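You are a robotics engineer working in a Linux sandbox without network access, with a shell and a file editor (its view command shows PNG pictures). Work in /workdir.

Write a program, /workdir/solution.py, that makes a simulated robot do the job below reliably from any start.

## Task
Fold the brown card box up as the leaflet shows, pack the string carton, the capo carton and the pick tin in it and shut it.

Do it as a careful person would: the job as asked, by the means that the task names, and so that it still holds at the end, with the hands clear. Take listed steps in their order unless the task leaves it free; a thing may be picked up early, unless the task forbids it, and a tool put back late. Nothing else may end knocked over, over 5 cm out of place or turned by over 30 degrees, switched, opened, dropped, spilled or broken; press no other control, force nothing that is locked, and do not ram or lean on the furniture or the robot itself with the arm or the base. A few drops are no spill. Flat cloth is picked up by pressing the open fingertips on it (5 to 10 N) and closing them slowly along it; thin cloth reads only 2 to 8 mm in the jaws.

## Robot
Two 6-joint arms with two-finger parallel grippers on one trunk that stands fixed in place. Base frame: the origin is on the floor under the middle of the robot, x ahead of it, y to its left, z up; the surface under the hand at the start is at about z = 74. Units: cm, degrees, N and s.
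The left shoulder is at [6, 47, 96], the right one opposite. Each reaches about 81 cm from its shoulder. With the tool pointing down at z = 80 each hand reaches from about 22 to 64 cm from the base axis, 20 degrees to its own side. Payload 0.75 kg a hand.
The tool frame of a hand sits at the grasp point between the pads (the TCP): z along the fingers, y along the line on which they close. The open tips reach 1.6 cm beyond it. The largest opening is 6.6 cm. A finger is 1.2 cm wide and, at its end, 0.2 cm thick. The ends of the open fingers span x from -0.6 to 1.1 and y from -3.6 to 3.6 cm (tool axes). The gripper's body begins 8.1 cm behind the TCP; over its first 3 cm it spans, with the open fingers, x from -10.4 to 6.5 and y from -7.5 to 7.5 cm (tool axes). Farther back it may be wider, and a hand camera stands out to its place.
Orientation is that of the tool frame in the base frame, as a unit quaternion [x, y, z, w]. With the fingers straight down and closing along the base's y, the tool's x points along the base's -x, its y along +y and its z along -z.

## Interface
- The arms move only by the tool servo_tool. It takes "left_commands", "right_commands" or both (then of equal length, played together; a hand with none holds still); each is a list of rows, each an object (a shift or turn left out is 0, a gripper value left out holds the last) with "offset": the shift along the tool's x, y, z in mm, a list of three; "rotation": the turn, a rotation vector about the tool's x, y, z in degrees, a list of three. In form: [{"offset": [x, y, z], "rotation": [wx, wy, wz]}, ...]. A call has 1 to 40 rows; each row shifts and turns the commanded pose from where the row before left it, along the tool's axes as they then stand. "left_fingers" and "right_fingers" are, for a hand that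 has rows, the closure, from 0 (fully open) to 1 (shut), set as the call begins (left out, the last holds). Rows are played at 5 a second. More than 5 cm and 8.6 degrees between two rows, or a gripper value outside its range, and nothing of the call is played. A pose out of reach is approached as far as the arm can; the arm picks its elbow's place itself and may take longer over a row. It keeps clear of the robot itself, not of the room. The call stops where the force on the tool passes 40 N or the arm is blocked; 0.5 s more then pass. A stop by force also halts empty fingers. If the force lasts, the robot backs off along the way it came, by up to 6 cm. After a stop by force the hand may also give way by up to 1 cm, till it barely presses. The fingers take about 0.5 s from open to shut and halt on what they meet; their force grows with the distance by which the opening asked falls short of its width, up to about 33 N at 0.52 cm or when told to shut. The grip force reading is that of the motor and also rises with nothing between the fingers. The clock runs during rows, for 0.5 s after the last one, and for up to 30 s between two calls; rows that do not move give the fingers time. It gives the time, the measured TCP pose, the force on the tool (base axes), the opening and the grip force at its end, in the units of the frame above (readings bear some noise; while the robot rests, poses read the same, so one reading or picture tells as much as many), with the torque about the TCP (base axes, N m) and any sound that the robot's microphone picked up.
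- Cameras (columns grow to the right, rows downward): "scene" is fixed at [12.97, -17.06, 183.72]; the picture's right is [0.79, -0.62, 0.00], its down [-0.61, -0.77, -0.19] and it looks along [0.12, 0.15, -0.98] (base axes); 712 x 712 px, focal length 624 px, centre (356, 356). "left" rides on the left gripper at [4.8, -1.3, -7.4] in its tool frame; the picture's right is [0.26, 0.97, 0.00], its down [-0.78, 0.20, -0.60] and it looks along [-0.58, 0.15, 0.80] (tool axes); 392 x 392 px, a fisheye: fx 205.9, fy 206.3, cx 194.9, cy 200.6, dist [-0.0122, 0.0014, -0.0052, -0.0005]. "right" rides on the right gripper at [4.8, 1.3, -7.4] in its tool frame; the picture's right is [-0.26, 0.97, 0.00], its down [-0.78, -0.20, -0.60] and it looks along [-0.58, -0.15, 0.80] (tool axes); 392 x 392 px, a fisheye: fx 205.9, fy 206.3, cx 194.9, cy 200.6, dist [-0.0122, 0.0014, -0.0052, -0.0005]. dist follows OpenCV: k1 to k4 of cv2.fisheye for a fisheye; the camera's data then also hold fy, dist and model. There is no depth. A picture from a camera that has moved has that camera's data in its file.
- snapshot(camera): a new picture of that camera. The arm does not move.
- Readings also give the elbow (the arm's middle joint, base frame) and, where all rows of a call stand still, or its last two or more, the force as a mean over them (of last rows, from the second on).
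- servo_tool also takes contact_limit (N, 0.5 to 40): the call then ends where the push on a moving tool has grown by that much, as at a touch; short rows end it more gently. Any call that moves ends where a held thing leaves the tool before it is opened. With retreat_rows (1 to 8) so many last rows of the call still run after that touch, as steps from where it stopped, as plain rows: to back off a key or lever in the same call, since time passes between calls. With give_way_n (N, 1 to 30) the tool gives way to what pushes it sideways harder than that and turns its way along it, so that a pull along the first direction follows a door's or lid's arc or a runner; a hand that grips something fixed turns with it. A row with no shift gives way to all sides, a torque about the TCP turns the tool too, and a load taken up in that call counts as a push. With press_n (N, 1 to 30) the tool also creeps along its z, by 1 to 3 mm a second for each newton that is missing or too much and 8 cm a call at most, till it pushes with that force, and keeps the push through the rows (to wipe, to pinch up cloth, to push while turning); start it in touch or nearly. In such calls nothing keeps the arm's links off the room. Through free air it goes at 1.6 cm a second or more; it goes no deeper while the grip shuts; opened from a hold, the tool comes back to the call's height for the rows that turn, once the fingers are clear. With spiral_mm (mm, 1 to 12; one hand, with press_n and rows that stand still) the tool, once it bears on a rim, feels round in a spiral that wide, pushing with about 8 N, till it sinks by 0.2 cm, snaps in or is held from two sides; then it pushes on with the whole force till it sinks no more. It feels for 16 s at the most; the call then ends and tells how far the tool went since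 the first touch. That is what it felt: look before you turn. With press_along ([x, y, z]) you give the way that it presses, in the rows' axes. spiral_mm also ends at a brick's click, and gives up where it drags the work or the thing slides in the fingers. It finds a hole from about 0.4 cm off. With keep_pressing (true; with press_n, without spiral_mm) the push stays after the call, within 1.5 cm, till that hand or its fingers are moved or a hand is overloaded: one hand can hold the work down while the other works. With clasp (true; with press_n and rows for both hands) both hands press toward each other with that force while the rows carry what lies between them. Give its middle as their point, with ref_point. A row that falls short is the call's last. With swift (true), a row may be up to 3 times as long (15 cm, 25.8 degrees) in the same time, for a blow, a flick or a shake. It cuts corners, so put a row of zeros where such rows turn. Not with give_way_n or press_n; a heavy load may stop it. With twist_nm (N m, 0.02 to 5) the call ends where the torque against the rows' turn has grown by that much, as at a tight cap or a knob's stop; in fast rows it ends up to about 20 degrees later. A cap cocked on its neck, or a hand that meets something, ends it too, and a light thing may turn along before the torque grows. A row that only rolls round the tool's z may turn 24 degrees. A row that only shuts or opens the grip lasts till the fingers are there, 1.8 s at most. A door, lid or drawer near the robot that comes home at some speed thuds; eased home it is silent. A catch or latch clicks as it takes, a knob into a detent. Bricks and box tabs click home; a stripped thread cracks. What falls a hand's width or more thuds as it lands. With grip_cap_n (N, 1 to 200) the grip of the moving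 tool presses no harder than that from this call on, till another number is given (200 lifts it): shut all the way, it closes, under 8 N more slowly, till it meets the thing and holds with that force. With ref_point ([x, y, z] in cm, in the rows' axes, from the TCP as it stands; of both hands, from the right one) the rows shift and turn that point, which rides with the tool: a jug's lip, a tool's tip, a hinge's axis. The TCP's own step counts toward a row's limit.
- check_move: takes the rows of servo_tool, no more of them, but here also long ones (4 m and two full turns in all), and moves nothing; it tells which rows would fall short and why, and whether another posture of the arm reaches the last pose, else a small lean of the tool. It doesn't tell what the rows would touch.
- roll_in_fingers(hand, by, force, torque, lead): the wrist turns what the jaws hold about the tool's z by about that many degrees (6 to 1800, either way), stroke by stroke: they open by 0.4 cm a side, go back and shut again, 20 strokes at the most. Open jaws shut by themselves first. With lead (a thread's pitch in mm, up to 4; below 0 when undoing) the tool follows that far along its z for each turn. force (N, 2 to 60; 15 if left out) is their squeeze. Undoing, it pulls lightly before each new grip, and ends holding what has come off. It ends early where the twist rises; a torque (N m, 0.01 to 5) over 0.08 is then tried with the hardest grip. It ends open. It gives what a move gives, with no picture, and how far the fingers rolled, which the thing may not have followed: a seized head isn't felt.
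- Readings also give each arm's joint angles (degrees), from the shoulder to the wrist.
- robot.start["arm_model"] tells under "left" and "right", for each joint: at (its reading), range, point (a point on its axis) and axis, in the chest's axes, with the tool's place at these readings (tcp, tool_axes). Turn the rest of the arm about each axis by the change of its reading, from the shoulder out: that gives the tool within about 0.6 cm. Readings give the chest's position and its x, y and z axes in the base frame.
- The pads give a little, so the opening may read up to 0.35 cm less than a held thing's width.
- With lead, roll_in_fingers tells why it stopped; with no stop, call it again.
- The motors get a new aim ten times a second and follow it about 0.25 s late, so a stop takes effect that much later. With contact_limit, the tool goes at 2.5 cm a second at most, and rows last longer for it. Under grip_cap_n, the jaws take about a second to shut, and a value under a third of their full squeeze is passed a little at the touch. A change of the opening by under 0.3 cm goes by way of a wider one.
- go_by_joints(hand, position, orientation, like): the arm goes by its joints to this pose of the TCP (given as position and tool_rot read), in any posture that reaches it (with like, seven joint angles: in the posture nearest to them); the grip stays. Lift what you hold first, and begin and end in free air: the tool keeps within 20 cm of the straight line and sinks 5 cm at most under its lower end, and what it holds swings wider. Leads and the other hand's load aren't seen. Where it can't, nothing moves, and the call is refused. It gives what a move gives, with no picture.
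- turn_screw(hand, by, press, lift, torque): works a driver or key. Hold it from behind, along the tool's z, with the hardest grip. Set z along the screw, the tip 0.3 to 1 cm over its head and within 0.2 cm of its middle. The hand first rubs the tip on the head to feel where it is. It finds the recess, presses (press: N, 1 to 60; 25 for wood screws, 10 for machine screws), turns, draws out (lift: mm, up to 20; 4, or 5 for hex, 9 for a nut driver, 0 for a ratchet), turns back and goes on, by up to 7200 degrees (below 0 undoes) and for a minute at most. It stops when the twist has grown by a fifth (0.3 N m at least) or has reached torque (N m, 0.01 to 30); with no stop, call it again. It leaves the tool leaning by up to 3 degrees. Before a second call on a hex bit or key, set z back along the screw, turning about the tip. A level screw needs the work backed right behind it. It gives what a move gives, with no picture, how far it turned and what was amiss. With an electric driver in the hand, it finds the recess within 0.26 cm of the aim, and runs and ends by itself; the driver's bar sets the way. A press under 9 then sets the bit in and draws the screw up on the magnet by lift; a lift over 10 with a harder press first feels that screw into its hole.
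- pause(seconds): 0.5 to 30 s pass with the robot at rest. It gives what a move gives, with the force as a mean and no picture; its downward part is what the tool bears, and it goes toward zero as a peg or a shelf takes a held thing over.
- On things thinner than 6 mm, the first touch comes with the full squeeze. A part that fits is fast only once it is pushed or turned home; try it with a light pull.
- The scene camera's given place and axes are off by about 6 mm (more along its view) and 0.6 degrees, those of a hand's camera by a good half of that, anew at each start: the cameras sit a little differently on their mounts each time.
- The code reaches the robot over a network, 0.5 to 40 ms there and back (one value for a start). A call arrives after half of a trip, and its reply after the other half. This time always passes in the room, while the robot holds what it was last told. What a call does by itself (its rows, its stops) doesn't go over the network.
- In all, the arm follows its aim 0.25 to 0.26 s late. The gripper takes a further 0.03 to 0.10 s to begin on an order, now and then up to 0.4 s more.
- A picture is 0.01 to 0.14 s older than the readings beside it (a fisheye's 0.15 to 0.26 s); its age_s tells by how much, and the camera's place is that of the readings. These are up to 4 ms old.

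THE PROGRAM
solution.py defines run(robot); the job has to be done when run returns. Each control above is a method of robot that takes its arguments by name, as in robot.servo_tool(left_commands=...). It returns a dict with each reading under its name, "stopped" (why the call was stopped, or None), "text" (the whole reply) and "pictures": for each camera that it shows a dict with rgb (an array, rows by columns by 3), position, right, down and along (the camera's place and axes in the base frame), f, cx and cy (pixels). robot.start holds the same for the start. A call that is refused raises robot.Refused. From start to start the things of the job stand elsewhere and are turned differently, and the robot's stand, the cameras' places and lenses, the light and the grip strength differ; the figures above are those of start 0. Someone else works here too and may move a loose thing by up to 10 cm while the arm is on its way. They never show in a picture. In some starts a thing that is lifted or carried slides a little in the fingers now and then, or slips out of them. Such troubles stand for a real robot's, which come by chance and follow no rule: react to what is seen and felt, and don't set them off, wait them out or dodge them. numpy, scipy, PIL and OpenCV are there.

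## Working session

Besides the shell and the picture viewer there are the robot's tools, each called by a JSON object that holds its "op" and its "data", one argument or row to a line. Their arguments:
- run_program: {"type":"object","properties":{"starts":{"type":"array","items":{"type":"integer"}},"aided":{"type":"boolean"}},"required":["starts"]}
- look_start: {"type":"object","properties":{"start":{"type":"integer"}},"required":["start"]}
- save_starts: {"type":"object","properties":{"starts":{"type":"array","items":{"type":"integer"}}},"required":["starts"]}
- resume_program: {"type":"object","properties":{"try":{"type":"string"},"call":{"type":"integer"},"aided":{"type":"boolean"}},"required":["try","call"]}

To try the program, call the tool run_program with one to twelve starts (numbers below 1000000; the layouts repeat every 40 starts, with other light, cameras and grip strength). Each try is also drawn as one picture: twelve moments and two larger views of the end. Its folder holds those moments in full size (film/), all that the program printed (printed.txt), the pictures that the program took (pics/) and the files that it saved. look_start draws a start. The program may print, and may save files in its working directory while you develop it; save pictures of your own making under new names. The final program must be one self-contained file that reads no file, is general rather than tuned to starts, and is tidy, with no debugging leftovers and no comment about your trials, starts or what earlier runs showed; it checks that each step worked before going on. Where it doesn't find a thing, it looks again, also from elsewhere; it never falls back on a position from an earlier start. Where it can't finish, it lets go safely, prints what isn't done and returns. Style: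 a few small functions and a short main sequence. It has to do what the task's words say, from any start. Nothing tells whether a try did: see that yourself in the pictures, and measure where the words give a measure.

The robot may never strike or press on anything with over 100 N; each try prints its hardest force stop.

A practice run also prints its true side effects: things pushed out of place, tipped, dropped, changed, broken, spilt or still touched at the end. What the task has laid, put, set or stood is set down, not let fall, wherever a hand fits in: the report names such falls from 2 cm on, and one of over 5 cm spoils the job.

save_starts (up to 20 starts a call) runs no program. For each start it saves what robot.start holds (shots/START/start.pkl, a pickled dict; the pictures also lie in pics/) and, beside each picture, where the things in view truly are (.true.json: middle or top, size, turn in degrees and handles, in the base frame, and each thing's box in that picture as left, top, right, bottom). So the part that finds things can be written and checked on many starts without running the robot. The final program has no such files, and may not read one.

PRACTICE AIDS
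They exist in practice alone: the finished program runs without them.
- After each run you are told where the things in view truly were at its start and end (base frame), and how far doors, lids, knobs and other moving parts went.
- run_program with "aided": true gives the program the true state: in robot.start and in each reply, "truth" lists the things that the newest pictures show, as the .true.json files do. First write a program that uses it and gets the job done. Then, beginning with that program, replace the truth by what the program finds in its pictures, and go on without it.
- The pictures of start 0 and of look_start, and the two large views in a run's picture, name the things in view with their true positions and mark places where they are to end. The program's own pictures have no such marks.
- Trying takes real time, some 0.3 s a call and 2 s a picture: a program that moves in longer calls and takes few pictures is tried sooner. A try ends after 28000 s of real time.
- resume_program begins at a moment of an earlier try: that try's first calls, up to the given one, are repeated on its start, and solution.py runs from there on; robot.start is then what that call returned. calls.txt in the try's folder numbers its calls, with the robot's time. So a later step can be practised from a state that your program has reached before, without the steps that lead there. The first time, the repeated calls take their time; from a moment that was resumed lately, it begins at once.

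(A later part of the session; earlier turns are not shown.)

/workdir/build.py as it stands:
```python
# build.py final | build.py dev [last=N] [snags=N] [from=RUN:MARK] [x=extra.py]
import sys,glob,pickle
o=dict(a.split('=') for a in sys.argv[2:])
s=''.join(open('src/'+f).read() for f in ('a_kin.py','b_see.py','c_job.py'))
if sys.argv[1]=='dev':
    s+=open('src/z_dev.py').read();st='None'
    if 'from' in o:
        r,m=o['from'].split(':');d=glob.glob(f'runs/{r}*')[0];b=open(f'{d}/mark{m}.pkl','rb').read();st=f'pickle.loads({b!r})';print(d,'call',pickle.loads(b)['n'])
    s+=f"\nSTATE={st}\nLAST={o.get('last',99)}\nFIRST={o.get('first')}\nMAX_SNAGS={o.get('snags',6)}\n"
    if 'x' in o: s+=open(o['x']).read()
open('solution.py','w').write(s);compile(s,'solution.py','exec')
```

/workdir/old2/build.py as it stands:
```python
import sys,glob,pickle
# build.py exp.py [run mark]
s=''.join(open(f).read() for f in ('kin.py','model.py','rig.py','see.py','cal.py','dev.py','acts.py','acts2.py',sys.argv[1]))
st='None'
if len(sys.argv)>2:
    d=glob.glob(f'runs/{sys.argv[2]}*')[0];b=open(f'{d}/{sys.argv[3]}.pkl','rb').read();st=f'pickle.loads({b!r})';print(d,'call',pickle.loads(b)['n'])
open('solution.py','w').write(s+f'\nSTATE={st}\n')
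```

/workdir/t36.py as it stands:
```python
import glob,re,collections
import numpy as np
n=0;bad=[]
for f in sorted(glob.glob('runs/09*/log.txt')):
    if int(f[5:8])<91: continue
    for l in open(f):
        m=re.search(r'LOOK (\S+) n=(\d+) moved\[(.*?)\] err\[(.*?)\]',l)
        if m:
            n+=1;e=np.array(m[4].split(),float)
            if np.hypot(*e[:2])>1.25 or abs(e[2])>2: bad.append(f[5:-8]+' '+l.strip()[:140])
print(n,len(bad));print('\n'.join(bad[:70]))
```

{"op": "run_program", "data": {
  "starts": [82,25,21,33,8],
  "aided": true
}}

```text
start 82: the program ran to its end; ended at 1364 s after 665 calls; force stops 1, the hardest at 40 N; side effects: none; picture: runs/092_start82/film.png
truly, at the start (base frame, cm): brown card box middle [43.7, -1.6, 74.1], turned -170.0 degrees; string carton middle [66.7, -38.9, 74.8], turned 163.0 degrees; brown card box inside top [43.8, -1.7, 74.3], turned -170.0 degrees; capo carton middle [38.4, -46.3, 74.8], turned -89.0 degrees; pick tin middle [47.9, 29.0, 74.8], turned 5.0 degrees; brown card box right lid wing middle [36.7, -25.7, 74.1], turned to 0.0 degrees (shut 90.0, open 0.0); brown card box right front ear middle [29.6, 7.3, 74.1], turned to -0.0 degrees (shut 90.0, open 0.0); brown card box lid flap middle [49.6, -33.5, 74.1], turned to 0.0 degrees (shut 90.0, open 0.0); brown card box front wall middle [41.7, 9.6, 74.1], turned to -0.0 degrees (shut 90.0, open 0.0); brown card box wall top middle [41.2, 12.5, 74.1], turned to -0.0 degrees (shut 90.0, open 0.0); brown card box inner wall middle [40.6, 15.4, 74.1], turned to -0.0 degrees (shut 90.0, open 0.0); brown card box lid middle [47.7, -23.3, 74.1], turned to 0.0 degrees (shut 90.0, open 0.0); brown card box right side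 middle [31.6, -3.8, 74.1], turned to 0.0 degrees (shut 90.0, open 0.0); brown card box right back ear middle [33.6, -14.9, 74.1], turned to 0.0 degrees (shut 90.0, open 0.0); brown card box left front ear middle [53.8, 11.7, 74.1], turned to -0.0 degrees (shut 90.0, open 0.0); brown card box back wall middle [45.8, -12.7, 74.1], turned to -0.0 degrees (shut 90.0, open 0.0)
truly, at the end (base frame, cm): brown card box middle [36.1, 5.0, 74.1], turned -178.0 degrees; brown card box inside top [36.1, 4.8, 74.3], turned -178.0 degrees; brown card box wall top middle [35.8, 13.4, 79.5], turned to 80.7 degrees (shut 90.0, open 0.0); brown card box right front ear middle [29.1, 13.1, 76.8], turned to 89.6 degrees (shut 90.0, open 0.0); brown card box front wall middle [35.8, 13.7, 76.8], turned to 89.5 degrees (shut 90.0, open 0.0); brown card box inner wall middle [35.8, 13.0, 77.0], turned to 98.4 degrees (shut 90.0, open 0.0); brown card box lid flap middle [35.8, 12.5, 76.9], turned to 86.3 degrees (shut 90.0, open 0.0); brown card box lid middle [36.1, 4.3, 79.3], turned to 93.5 degrees (shut 90.0, open 0.0); brown card box right lid wing middle [26.9, 4.3, 77.2], turned to 90.7 degrees (shut 90.0, open 0.0); brown card box right side middle [26.4, 4.7, 76.8], turned to 89.5 degrees (shut 90.0, open 0.0); brown card box right back ear middle [29.6, -3.5, 76.8], turned to 89.6 degrees (shut 90.0, open 0.0); brown card box back wall middle [36.3, -3.8, 76.8], turned to 87.7 degrees (shut 90.0, open 0.0); brown card box left side middle [45.7, 5.3, 76.8], turned to 89.5 degrees (shut 90.0, open 0.0)
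truly, parts that move: brown card box right lid wing turns from 90 (shut) to 0 (open) degrees: 0 at the start, 0 to 163 on the way, 90.7 at the end; brown card box right front ear turns from 90 (shut) to 0 (open) degrees: -0 at the start, -44.9 to 151.8 on the way, 89.6 at the end; brown card box lid flap turns from 90 (shut) to 0 (open) degrees: 0 at the start, 0 to 123 on the way, 86.3 at the end; brown card box front wall turns from 90 (shut) to 0 (open) degrees: -0 at the start, -0.5 to 90.6 on the way, 89.5 at the end; brown card box wall top turns from 90 (shut) to 0 (open) degrees: -0 at the start, -0.9 to 83.4 on the way, 80.7 at the end; brown card box inner wall turns from 90 (shut) to 0 (open) degrees: -0 at the start, -0.1 to 125.8 on the way, 98.4 at the end; brown card box lid turns from 90 (shut) to 0 (open) degrees: 0 at the start, -0.9 to 93.5 on the way, 93.5 at the end; brown card box right side turns from 90 (shut) to 0 (open) degrees: 0 at the start, 0 to 150.9 on the way, 89.5 at the end

start 25: the program ran to its end; ended at 1271 s after 628 calls; force stops 0; side effects: none; picture: runs/092_start25/film.png
truly, at the start (base frame, cm): brown card box middle [33.7, 2.7, 74.1], turned -3.0 degrees; string carton middle [33.0, -28.5, 74.8], turned -39.0 degrees; brown card box inside top [33.7, 2.8, 74.3], turned -3.0 degrees; capo carton middle [52.5, -23.6, 74.8], turned -113.0 degrees; pick tin middle [29.6, 43.8, 74.8], turned 123.0 degrees; brown card box wall top middle [32.9, -11.6, 74.1], turned to -0.0 degrees (shut 90.0, open 0.0); brown card box inner wall middle [32.7, -14.6, 74.1], turned to -0.0 degrees (shut 90.0, open 0.0); brown card box front wall middle [33.0, -8.6, 74.1], turned to -0.0 degrees (shut 90.0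, open 0.0); brown card box back wall middle [34.4, 14.0, 74.1], turned to -0.0 degrees (shut 90.0, open 0.0); brown card box right front ear middle [45.3, -9.3, 74.1], turned to -0.0 degrees (shut 90.0, open 0.0); brown card box left front ear middle [20.8, -7.9, 74.1], turned to -0.0 degrees (shut 90.0, open 0.0); brown card box left back ear middle [22.1, 14.6, 74.1], turned to 0.0 degrees (shut 90.0, open 0.0); brown card box lid middle [35.0, 24.8, 74.1], turned to 0.0 degrees (shut 90.0, open 0.0); brown card box right back ear middle [46.6, 13.2, 74.1], turned to 0.0 degrees (shut 90.0, open 0.0); brown card box left side middle [21.4, 3.4, 74.1], turned to 0.0 degrees (shut 90.0, open 0.0); brown card box right side middle [46.0, 1.9, 74.1], turned to 0.0 degrees (shut 90.0, open 0.0)
truly, at the end (base frame, cm): brown card box middle [37.2, -2.1, 74.1], turned -5.0 degrees; string carton middle [33.4, -3.5, 75.1], turned 86.0 degrees; brown card box inside top [37.2, -1.9, 74.3], turned -5.0 degrees; capo carton middle [40.5, -4.6, 75.1], turned 85.0 degrees; pick tin middle [40.1, 3.1, 75.1], turned 28.0 degrees; brown card box wall top middle [36.5, -10.4, 79.5], turned to 80.6 degrees (shut 90.0, open 0.0); brown card box left front ear middle [29.8, -9.9, 76.8], turned to 89.6 degrees (shut 90.0, open 0.0); brown card box front wall middle [36.5, -10.7, 76.8], turned to 89.5 degrees (shut 90.0, open 0.0); brown card box inner wall middle [36.5, -10.0, 77.0], turned to 98.6 degrees (shut 90.0, open 0.0); brown card box lid flap middle [36.6, -9.6, 76.6], turned to 85.5 degrees (shut 90.0, open 0.0); brown card box left back ear middle [31.1, 6.7, 76.8], turned to 90.2 degrees (shut 90.0, open 0.0); brown card box back wall middle [37.9, 6.7, 76.8], turned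 to 87.8 degrees (shut 90.0, open 0.0); brown card box lid middle [37.2, -1.4, 79.1], turned to 94.3 degrees (shut 90.0, open 0.0); brown card box left side middle [27.5, -1.3, 76.8], turned to 89.7 degrees (shut 90.0, open 0.0); brown card box left lid wing middle [28.1, -0.9, 77.1], turned to 90.8 degrees (shut 90.0, open 0.0); brown card box right back ear middle [44.5, 5.7, 76.8], turned to 89.8 degrees (shut 90.0, open 0.0)
truly, parts that move: brown card box wall top turns from 90 (shut) to 0 (open) degrees: -0 at the start, -1 to 82.8 on the way, 80.6 at the end; brown card box inner wall turns from 90 (shut) to 0 (open) degrees: -0 at the start, -0 to 125.6 on the way, 98.6 at the end; brown card box front wall turns from 90 (shut) to 0 (open) degrees: -0 at the start, -0.2 to 90.5 on the way, 89.5 at the end; brown card box back wall turns from 90 (shut) to 0 (open) degrees: -0 at the start, -1.7 to 90.5 on the way, 87.8 at the end; brown card box right front ear turns from 90 (shut) to 0 (open) degrees: -0 at the start, -30.9 to 151.4 on the way, 89.6 at the end; brown card box left front ear turns from 90 (shut) to 0 (open) degrees: -0 at the start, -37 to 151.7 on the way, 89.6 at the end; brown card box left back ear turns from 90 (shut) to 0 (open) degrees: 0 at the start, -36.9 to 155.6 on the way, 90.2 at the end; brown card box lid turns from 90 (shut) to 0 (open) degrees: 0 at the start, -0.7 to 94.4 on the way, 94.3 at the end

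start 21: the program ran to its end; ended at 1348 s after 665 calls; force stops 0; side effects: none; picture: runs/092_start21/film.png
truly, at the start (base frame, cm): brown card box middle [40.1, 16.6, 74.1], turned 164.0 degrees; string carton middle [37.9, -32.8, 74.8], turned -96.0 degrees; brown card box inside top [40.0, 16.4, 74.3], turned 164.0 degrees; capo carton middle [52.4, -17.4, 74.8], turned -3.0 degrees; pick tin middle [42.3, 43.7, 74.8], turned 119.0 degrees; brown card box lid middle [33.8, -4.7, 74.1], turned to 0.0 degrees (shut 90.0, open 0.0); brown card box lid flap middle [30.9, -14.6, 74.1], turned to 0.0 degrees (shut 90.0, open 0.0); brown card box left lid wing middle [44.6, -8.2, 74.1], turned to 0.0 degrees (shut 90.0, open 0.0); brown card box wall top middle [44.1, 30.3, 74.1], turned to -0.0 degrees (shut 90.0, open 0.0); brown card box front wall middle [43.2, 27.4, 74.1], turned to -0.0 degrees (shut 90.0, open 0.0); brown card box inner wall middle [44.9, 33.1, 74.1], turned to -0.0 degrees (shut 90.0, open 0.0); brown card box right lid wing middle [22.9, -1.8, 74.1], turned to 0.0 degrees (shut 90.0, open 0.0); brown card box back wall middle [36.9, 5.7, 74.1], turned to -0.0 degrees (shut 90.0, open 0.0); brown card box right front ear middle [31.4, 30.8, 74.1], turned to -0.0 degrees (shut 90.0, open 0.0); brown card box left front ear middle [55.0, 23.9, 74.1], turned to -0.0 degrees (shut 90.0, open 0.0); brown card box left back ear middle [48.7, 2.3, 74.1], turned to 0.0 degrees (shut 90.0, open 0.0)
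truly, at the end (base frame, cm): brown card box middle [36.5, 3.4, 74.1], turned -178.0 degrees; brown card box inside top [36.5, 3.2, 74.3], turned -178.0 degrees; brown card box wall top middle [36.2, 11.7, 79.5], turned to 78.4 degrees (shut 90.0, open 0.0); brown card box right front ear middle [29.4, 11.4, 76.8], turned to 89.6 degrees (shut 90.0, open 0.0); brown card box front wall middle [36.2, 12.1, 76.8], turned to 89.6 degrees (shut 90.0, open 0.0); brown card box inner wall middle [36.2, 11.3, 77.0], turned to 100.7 degrees (shut 90.0, open 0.0); brown card box lid flap middle [36.2, 10.9, 76.7], turned to 85.5 degrees (shut 90.0, open 0.0); brown card box right back ear middle [30.1, -5.2, 76.8], turned to 89.5 degrees (shut 90.0, open 0.0); brown card box back wall middle [36.9, -5.4, 76.8], turned to 87.7 degrees (shut 90.0, open 0.0); brown card box lid middle [36.5, 2.7, 79.2], turned to 94.3 degrees (shut 90.0, open 0.0); brown card box right side middle [26.9, 3.0, 76.8], turned to 89.7 degrees (shut 90.0, open 0.0); brown card box right lid wing middle [27.4, 2.6, 77.1], turned to 90.6 degrees (shut 90.0, open 0.0); brown card box left side middle [46.2, 3.8, 76.8], turned to 89.7 degrees (shut 90.0, open 0.0)
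truly, parts that move: brown card box lid turns from 90 (shut) to 0 (open) degrees: 0 at the start, -0.9 to 94.6 on the way, 94.3 at the end; brown card box lid flap turns from 90 (shut) to 0 (open) degrees: 0 at the start, 0 to 122 on the way, 85.5 at the end; brown card box left lid wing turns from 90 (shut) to 0 (open) degrees: 0 at the start, 0 to 162.3 on the way, 91.2 at the end; brown card box wall top turns from 90 (shut) to 0 (open) degrees: -0 at the start, -0.4 to 81.1 on the way, 78.4 at the end; brown card box front wall turns from 90 (shut) to 0 (open) degrees: -0 at the start, -1.8 to 91.1 on the way, 89.6 at the end; brown card box inner wall turns from 90 (shut) to 0 (open) degrees: -0 at the start, -0.1 to 125.9 on the way, 100.7 at the end; brown card box right lid wing turns from 90 (shut) to 0 (open) degrees: 0 at the start, 0 to 161.7 on the way, 90.6 at the end; brown card box back wall turns from 90 (shut) to 0 (open) degrees: -0 at the start, -2.2 to 90.6 on the way, 87.7 at the end

start 33: the program ran to its end; ended at 1287 s after 624 calls; force stops 0; side effects: none; picture: runs/092_start33/film.png
truly, at the start (base frame, cm): brown card box middle [42.9, 5.6, 74.1], turned 142.0 degrees; string carton middle [42.5, -31.8, 74.8], turned 144.0 degrees; brown card box inside top [42.8, 5.5, 74.3], turned 142.0 degrees; capo carton middle [33.1, -39.9, 74.8], turned -98.0 degrees; pick tin middle [51.2, 41.5, 74.8], turned -78.0 degrees; brown card box left lid wing middle [37.7, -19.0, 74.1], turned to 0.0 degrees (shut 90.0, open 0.0); brown card box right side middle [33.2, 13.3, 74.1], turned to 0.0 degrees (shut 90.0, open 0.0); brown card box left back ear middle [45.5, -10.8, 74.1], turned to 0.0 degrees (shut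 90.0, open 0.0); brown card box right back ear middle [26.2, 4.5, 74.1], turned to 0.0 degrees (shut 90.0, open 0.0); brown card box lid middle [29.1, -11.7, 74.1], turned to 0.0 degrees (shut 90.0, open 0.0); brown card box right front ear middle [40.2, 22.1, 74.1], turned to -0.0 degrees (shut 90.0, open 0.0); brown card box lid flap middle [22.7, -19.8, 74.1], turned to 0.0 degrees (shut 90.0, open 0.0); brown card box back wall middle [35.8, -3.2, 74.1], turned to -0.0 degrees (shut 90.0, open 0.0); brown card box front wall middle [49.9, 14.5, 74.1], turned to -0.0 degrees (shut 90.0, open 0.0); brown card box wall top middle [51.8, 16.9, 74.1], turned to -0.0 degrees (shut 90.0, open 0.0); brown card box right lid wing middle [20.1, -4.9, 74.1], turned to 0.0 degrees (shut 90.0, open 0.0)
truly, at the end (base frame, cm): brown card box middle [36.2, 4.1, 74.1], turned -177.0 degrees; brown card box inside top [36.2, 4.0, 74.3], turned -177.0 degrees; brown card box wall top middle [35.8, 12.5, 79.5], turned to 79.2 degrees (shut 90.0, open 0.0); brown card box front wall middle [35.8, 12.8, 76.8], turned to 89.6 degrees (shut 90.0, open 0.0); brown card box inner wall middle [35.8, 12.1, 77.0], turned to 99.9 degrees (shut 90.0, open 0.0); brown card box lid flap middle [35.8, 11.6, 76.7], turned to 85.9 degrees (shut 90.0, open 0.0); brown card box lid middle [36.3, 3.4, 79.2], turned to 94.0 degrees (shut 90.0, open 0.0); brown card box right back ear middle [29.9, -4.5, 76.8], turned to 89.8 degrees (shut 90.0, open 0.0); brown card box back wall middle [36.7, -4.6, 76.8], turned to 87.7 degrees (shut 90.0, open 0.0); brown card box right side middle [26.6, 3.6, 76.8], turned to 89.7 degrees (shut 90.0, open 0.0); brown card box right lid wing middle [27.1,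 3.2, 77.1], turned to 89.8 degrees (shut 90.0, open 0.0); brown card box left side middle [45.9, 4.6, 76.8], turned to 89.7 degrees (shut 90.0, open 0.0)
truly, parts that move: brown card box left lid wing turns from 90 (shut) to 0 (open) degrees: 0 at the start, 0 to 161.6 on the way, 94.4 at the end; brown card box right side turns from 90 (shut) to 0 (open) degrees: 0 at the start, 0 to 152.1 on the way, 89.7 at the end; brown card box left back ear turns from 90 (shut) to 0 (open) degrees: 0 at the start, -42.1 to 151.6 on the way, 89.5 at the end; brown card box right back ear turns from 90 (shut) to 0 (open) degrees: 0 at the start, -49.3 to 155.6 on the way, 89.8 at the end; brown card box lid turns from 90 (shut) to 0 (open) degrees: 0 at the start, -0.7 to 94 on the way, 94 at the end; brown card box right front ear turns from 90 (shut) to 0 (open) degrees: -0 at the start, -49.4 to 152 on the way, 89.6 at the end; brown card box lid flap turns from 90 (shut) to 0 (open) degrees: 0 at the start, 0 to 120.5 on the way, 85.9 at the end; brown card box back wall turns from 90 (shut) to 0 (open) degrees: -0 at the start, -2 to 90.6 on the way, 87.7 at the end

start 8: the program ran to its end; ended at 1272 s after 633 calls; force stops 0; side effects: none; picture: runs/092_start8/film.png
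truly, at the start (base frame, cm): brown card box middle [29.5, 12.8, 74.1], turned -164.0 degrees; string carton middle [48.1, -27.6, 74.8], turned -93.0 degrees; brown card box inside top [29.6, 12.6, 74.3], turned -164.0 degrees; capo carton middle [59.0, -16.0, 74.8], turned 81.0 degrees; pick tin middle [30.6, 43.7, 74.8], turned 113.0 degrees; brown card box left front ear middle [38.2, 27.0, 74.1], turned to -0.0 degrees (shut 90.0, open 0.0); brown card box front wall middle [26.3, 23.7, 74.1], turned to -0.0 degrees (shut 90.0, open 0.0); brown card box wall top middle [25.5, 26.5, 74.1], turned to -0.0 degrees (shut 90.0, open 0.0); brown card box inner wall middle [24.7, 29.3, 74.1], turned to -0.0 degrees (shut 90.0, open 0.0); brown card box left side middle [41.3, 16.2, 74.1], turned to 0.0 degrees (shut 90.0, open 0.0); brown card box right lid wing middle [25.0, -11.9, 74.1], turned to 0.0 degrees (shut 90.0, open 0.0); brown card box right back ear middle [20.9, -1.5, 74.1], turned to 0.0 degrees (shut 90.0, open 0.0); brown card box lid middle [35.7, -8.5, 74.1], turned to 0.0 degrees (shut 90.0, open 0.0); brown card box back wall middle [32.7, 1.9, 74.1], turned to -0.0 degrees (shut 90.0, open 0.0); brown card box right front ear middle [14.6, 20.1, 74.1], turned to -0.0 degrees (shut 90.0, open 0.0); brown card box left back ear middle [44.5, 5.4, 74.1], turned to 0.0 degrees (shut 90.0, open 0.0)
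truly, at the end (base frame, cm): brown card box middle [36.5, 3.9, 74.1], turned -178.0 degrees; brown card box inside top [36.5, 3.7, 74.3], turned -178.0 degrees; brown card box wall top middle [36.3, 12.2, 79.5], turned to 78.1 degrees (shut 90.0, open 0.0); brown card box right front ear middle [29.6, 12.0, 76.8], turned to 89.6 degrees (shut 90.0, open 0.0); brown card box front wall middle [36.3, 12.5, 76.8], turned to 89.6 degrees (shut 90.0, open 0.0); brown card box inner wall middle [36.3, 11.8, 77.0], turned to 101.0 degrees (shut 90.0, open 0.0); brown card box lid flap middle [36.3, 11.4, 76.7], turned to 85.7 degrees (shut 90.0, open 0.0); brown card box right back ear middle [30.1, -4.7, 76.8], turned to 89.7 degrees (shut 90.0, open 0.0); brown card box lid middle [36.6, 3.2, 79.2], turned to 94.1 degrees (shut 90.0, open 0.0); brown card box back wall middle [36.8, -4.9, 76.8], turned to 87.8 degrees (shut 90.0, open 0.0); brown card box right side middle [26.9, 3.6, 76.8], turned to 89.6 degrees (shut 90.0, open 0.0); brown card box right lid wing middle [27.4, 3.2, 77.1], turned to 90.6 degrees (shut 90.0, open 0.0); brown card box left side middle [46.2, 4.2, 76.8], turned to 89.6 degrees (shut 90.0, open 0.0); leaflet middle [64.8, 14.5, 87.3], turned -96.0 degrees
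truly, parts that move: brown card box left front ear turns from 90 (shut) to 0 (open) degrees: -0 at the start, -29.5 to 150.9 on the way, 89.6 at the end; brown card box front wall turns from 90 (shut) to 0 (open) degrees: -0 at the start, -2.2 to 90.9 on the way, 89.6 at the end; brown card box wall top turns from 90 (shut) to 0 (open) degrees: -0 at the start, -0.4 to 80.4 on the way, 78.1 at the end; brown card box inner wall turns from 90 (shut) to 0 (open) degrees: -0 at the start, -0.2 to 125.9 on the way, 101 at the end; brown card box left side turns from 90 (shut) to 0 (open) degrees: 0 at the start, 0 to 147.3 on the way, 89.6 at the end; brown card box right lid wing turns from 90 (shut) to 0 (open) degrees: 0 at the start, 0 to 164.8 on the way, 90.6 at the end; brown card box right back ear turns from 90 (shut) to 0 (open) degrees: 0 at the start, -46.5 to 155.4 on the way, 89.7 at the end; brown card box lid turns from 90 (shut) to 0 (open) degrees: 0 at the start, -0.7 to 94.1 on the way, 94.1 at the end
```

```bash
cd /workdir; for r in runs/092_*; do echo $r; grep "SNAG\|UNFIN\|LOOK look_at_lid\|DONE 1[5]" $r/brief.txt | cut -c1-250; done; python3 t36.py; python3 build.py final; wc solution.py; grep -n "STATE\|dev\b\|pickle\|open(\|truth" solution.py | cut -c1-120; head -30 solution.py
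```

```text
runs/092_start21
  SNAG 528 Slip('stopped in row 9 (right hand): the held thing left the tool; the commanded pose is now the measured one') ['pack:1090', 'put:1016', 'move:290']
612 LOOK look_at_lid:1506 n=356 moved[-0.    0.   -0.01] err[ 0.39 -0.09 -0.3 ] back 42.6/43.7 lid 26.1/24.8 flap 57.6/64.3 cpu3.1 
  SNAG 623 Snag('dev: lid down, flap not tucked') ['shut_lid:1517', 'tuck_flap:1478', 'confirm:1697']
635 LOOK look_at_lid:1506 n=398 moved[-0.88  2.33 -2.48] err[ 0.43 -0.19 -0.07] back 48.5/48.3 lid 36.1/37.1 flap 62.3/64.2 cpu7.0 
664 LOOK look_at_lid:1506 n=423 moved[-0.12  0.34 -0.1 ] err[ 0.4  -0.2   0.36] back 88.0/87.7 lid 92.0/94.3 flap 86.0/85.5 cpu3.2 
DONE 15 shut_lid call 664 t1345 real1121
runs/092_start25
574 LOOK look_at_lid:1506 n=436 moved[-0.    0.    0.01] err[ 0.4  -0.49 -1.23] back 42.5/43.5 lid 25.1/24.0 flap 70.1/65.6 cpu4.1 
  SNAG 585 Snag('dev: lid down, flap not tucked') ['shut_lid:1517', 'tuck_flap:1478', 'confirm:1697']
597 LOOK look_at_lid:1506 n=451 moved[-0.6  -1.22  1.75] err[ 0.38 -0.62 -0.83] back 47.0/48.4 lid 39.7/38.1 flap 67.8/65.5 cpu7.8 
627 LOOK look_at_lid:1506 n=539 moved[-0.11 -0.7   0.57] err[ 0.34 -0.51 -0.31] back 86.5/87.8 lid 95.9/94.3 flap 86.0/85.5 cpu4.1 
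DONE 15 shut_lid call 627 t1267 real1041
runs/092_start33
571 LOOK look_at_lid:1506 n=534 moved[ 0. -0.  0.] err[0.4  0.16 0.05] back 42.7/42.7 lid 22.1/21.8 flap 63.7/64.0 cpu2.9 
  SNAG 581 Snag('dev: lid down, flap not tucked') ['shut_lid:1517', 'tuck_flap:1478', 'confirm:1697']
593 LOOK look_at_lid:1506 n=455 moved[-1.32  2.19 -2.13] err[0.37 0.18 0.54] back 47.1/47.9 lid 37.8/36.6 flap 61.6/63.9 cpu6.5 
623 LOOK look_at_lid:1506 n=520 moved[ 0.05  0.4  -0.24] err[0.38 0.21 0.3 ] back 87.7/87.7 lid 89.3/94.0 flap 86.0/85.9 cpu3.6 
DONE 15 shut_lid call 623 t1283 real1050
runs/092_start8
580 LOOK look_at_lid:1506 n=527 moved[-0.  0.  0.] err[-0.2   0.42  0.8 ] back 43.4/43.7 lid 25.7/25.3 flap 62.8/63.9 cpu3.8 
  SNAG 591 Snag('dev: lid down, flap not tucked') ['shut_lid:1517', 'tuck_flap:1478', 'confirm:1697']
603 LOOK look_at_lid:1506 n=504 moved[-0.91  2.39 -3.02] err[-0.26  0.32  0.9 ] back 49.4/48.4 lid 38.6/38.8 flap 80.4/63.9 cpu6.7 
632 LOOK look_at_lid:1506 n=485 moved[-0.17  0.16 -0.18] err[-0.24  0.36  0.53] back 88.1/87.8 lid 92.0/94.1 flap 86.0/85.7 cpu3.1 
DONE 15 shut_lid call 632 t1269 real1063
runs/092_start82
  SNAG 164 Snag('stopped in row 7 (left hand): the force on the tool passed its limit at 40 N (the readings are from after the stop); the commanded pose is now t ['fold_up:1204', 'prise:1160', 'roll_up:1141']
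613 LOOK look_at_lid:1506 n=525 moved[-0.01 -0.    0.02] err[ 0.02 -0.25  0.32] back 44.6/43.5 lid 22.9/24.1 flap 64.0/64.2 cpu3.7 
  SNAG 624 Snag('dev: lid down, flap not tucked') ['shut_lid:1517', 'tuck_flap:1478', 'confirm:1697']
635 LOOK look_at_lid:1506 n=446 moved[-0.96  2.06 -2.86] err[-0.04 -0.29  0.34] back 48.2/47.9 lid 35.7/36.0 flap 63.8/64.1 cpu8.0 
664 LOOK look_at_lid:1506 n=545 moved[ 0.46  0.48 -0.44] err[ 0.55 -0.18 -0.4 ] back 87.2/87.7 lid 93.8/93.5 flap 86.0/86.3 cpu4.0 
DONE 15 shut_lid call 664 t1359 real1076
550 0

 1566  8430 66298 solution.py
1406:LID_STATES = [{"back": back, "lid": lid, "flap": 64}
1446:    look(job, job.lead, LID_STATES)
1451:        look(job, rear, LID_STATES)
1459:    look(job, job.lead, LID_STATES)
1506:    look(job, job.lead, (TUCKED if covered else []) + LID_STATES)
"""Folds a mailer box up from its flat blank, packs two cartons and a tin in it and shuts it. Units: cm, degrees, N."""
from contextlib import contextmanager, suppress
from itertools import product

import cv2
import numpy as np
from scipy.optimize import least_squares
from scipy.spatial.transform import Rotation as Rot

TABLE = 74.0
CARD = 0.28
JAW = 3.3
TIP = np.array([0.5, 0.0, 1.6])
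UP = np.array([0.0, 0.0, 1.0])
SIGN = {"left": 1.0, "right": -1.0}
FAR = 44.0  # Beyond this x a hand may touch the leaflet.


class Snag(Exception):
    """A step went wrong and may be tried again."""


class Slip(Snag):
    """What the jaws held has left them."""


class Unfinished(Exception):
    """A step can't be done."""
```

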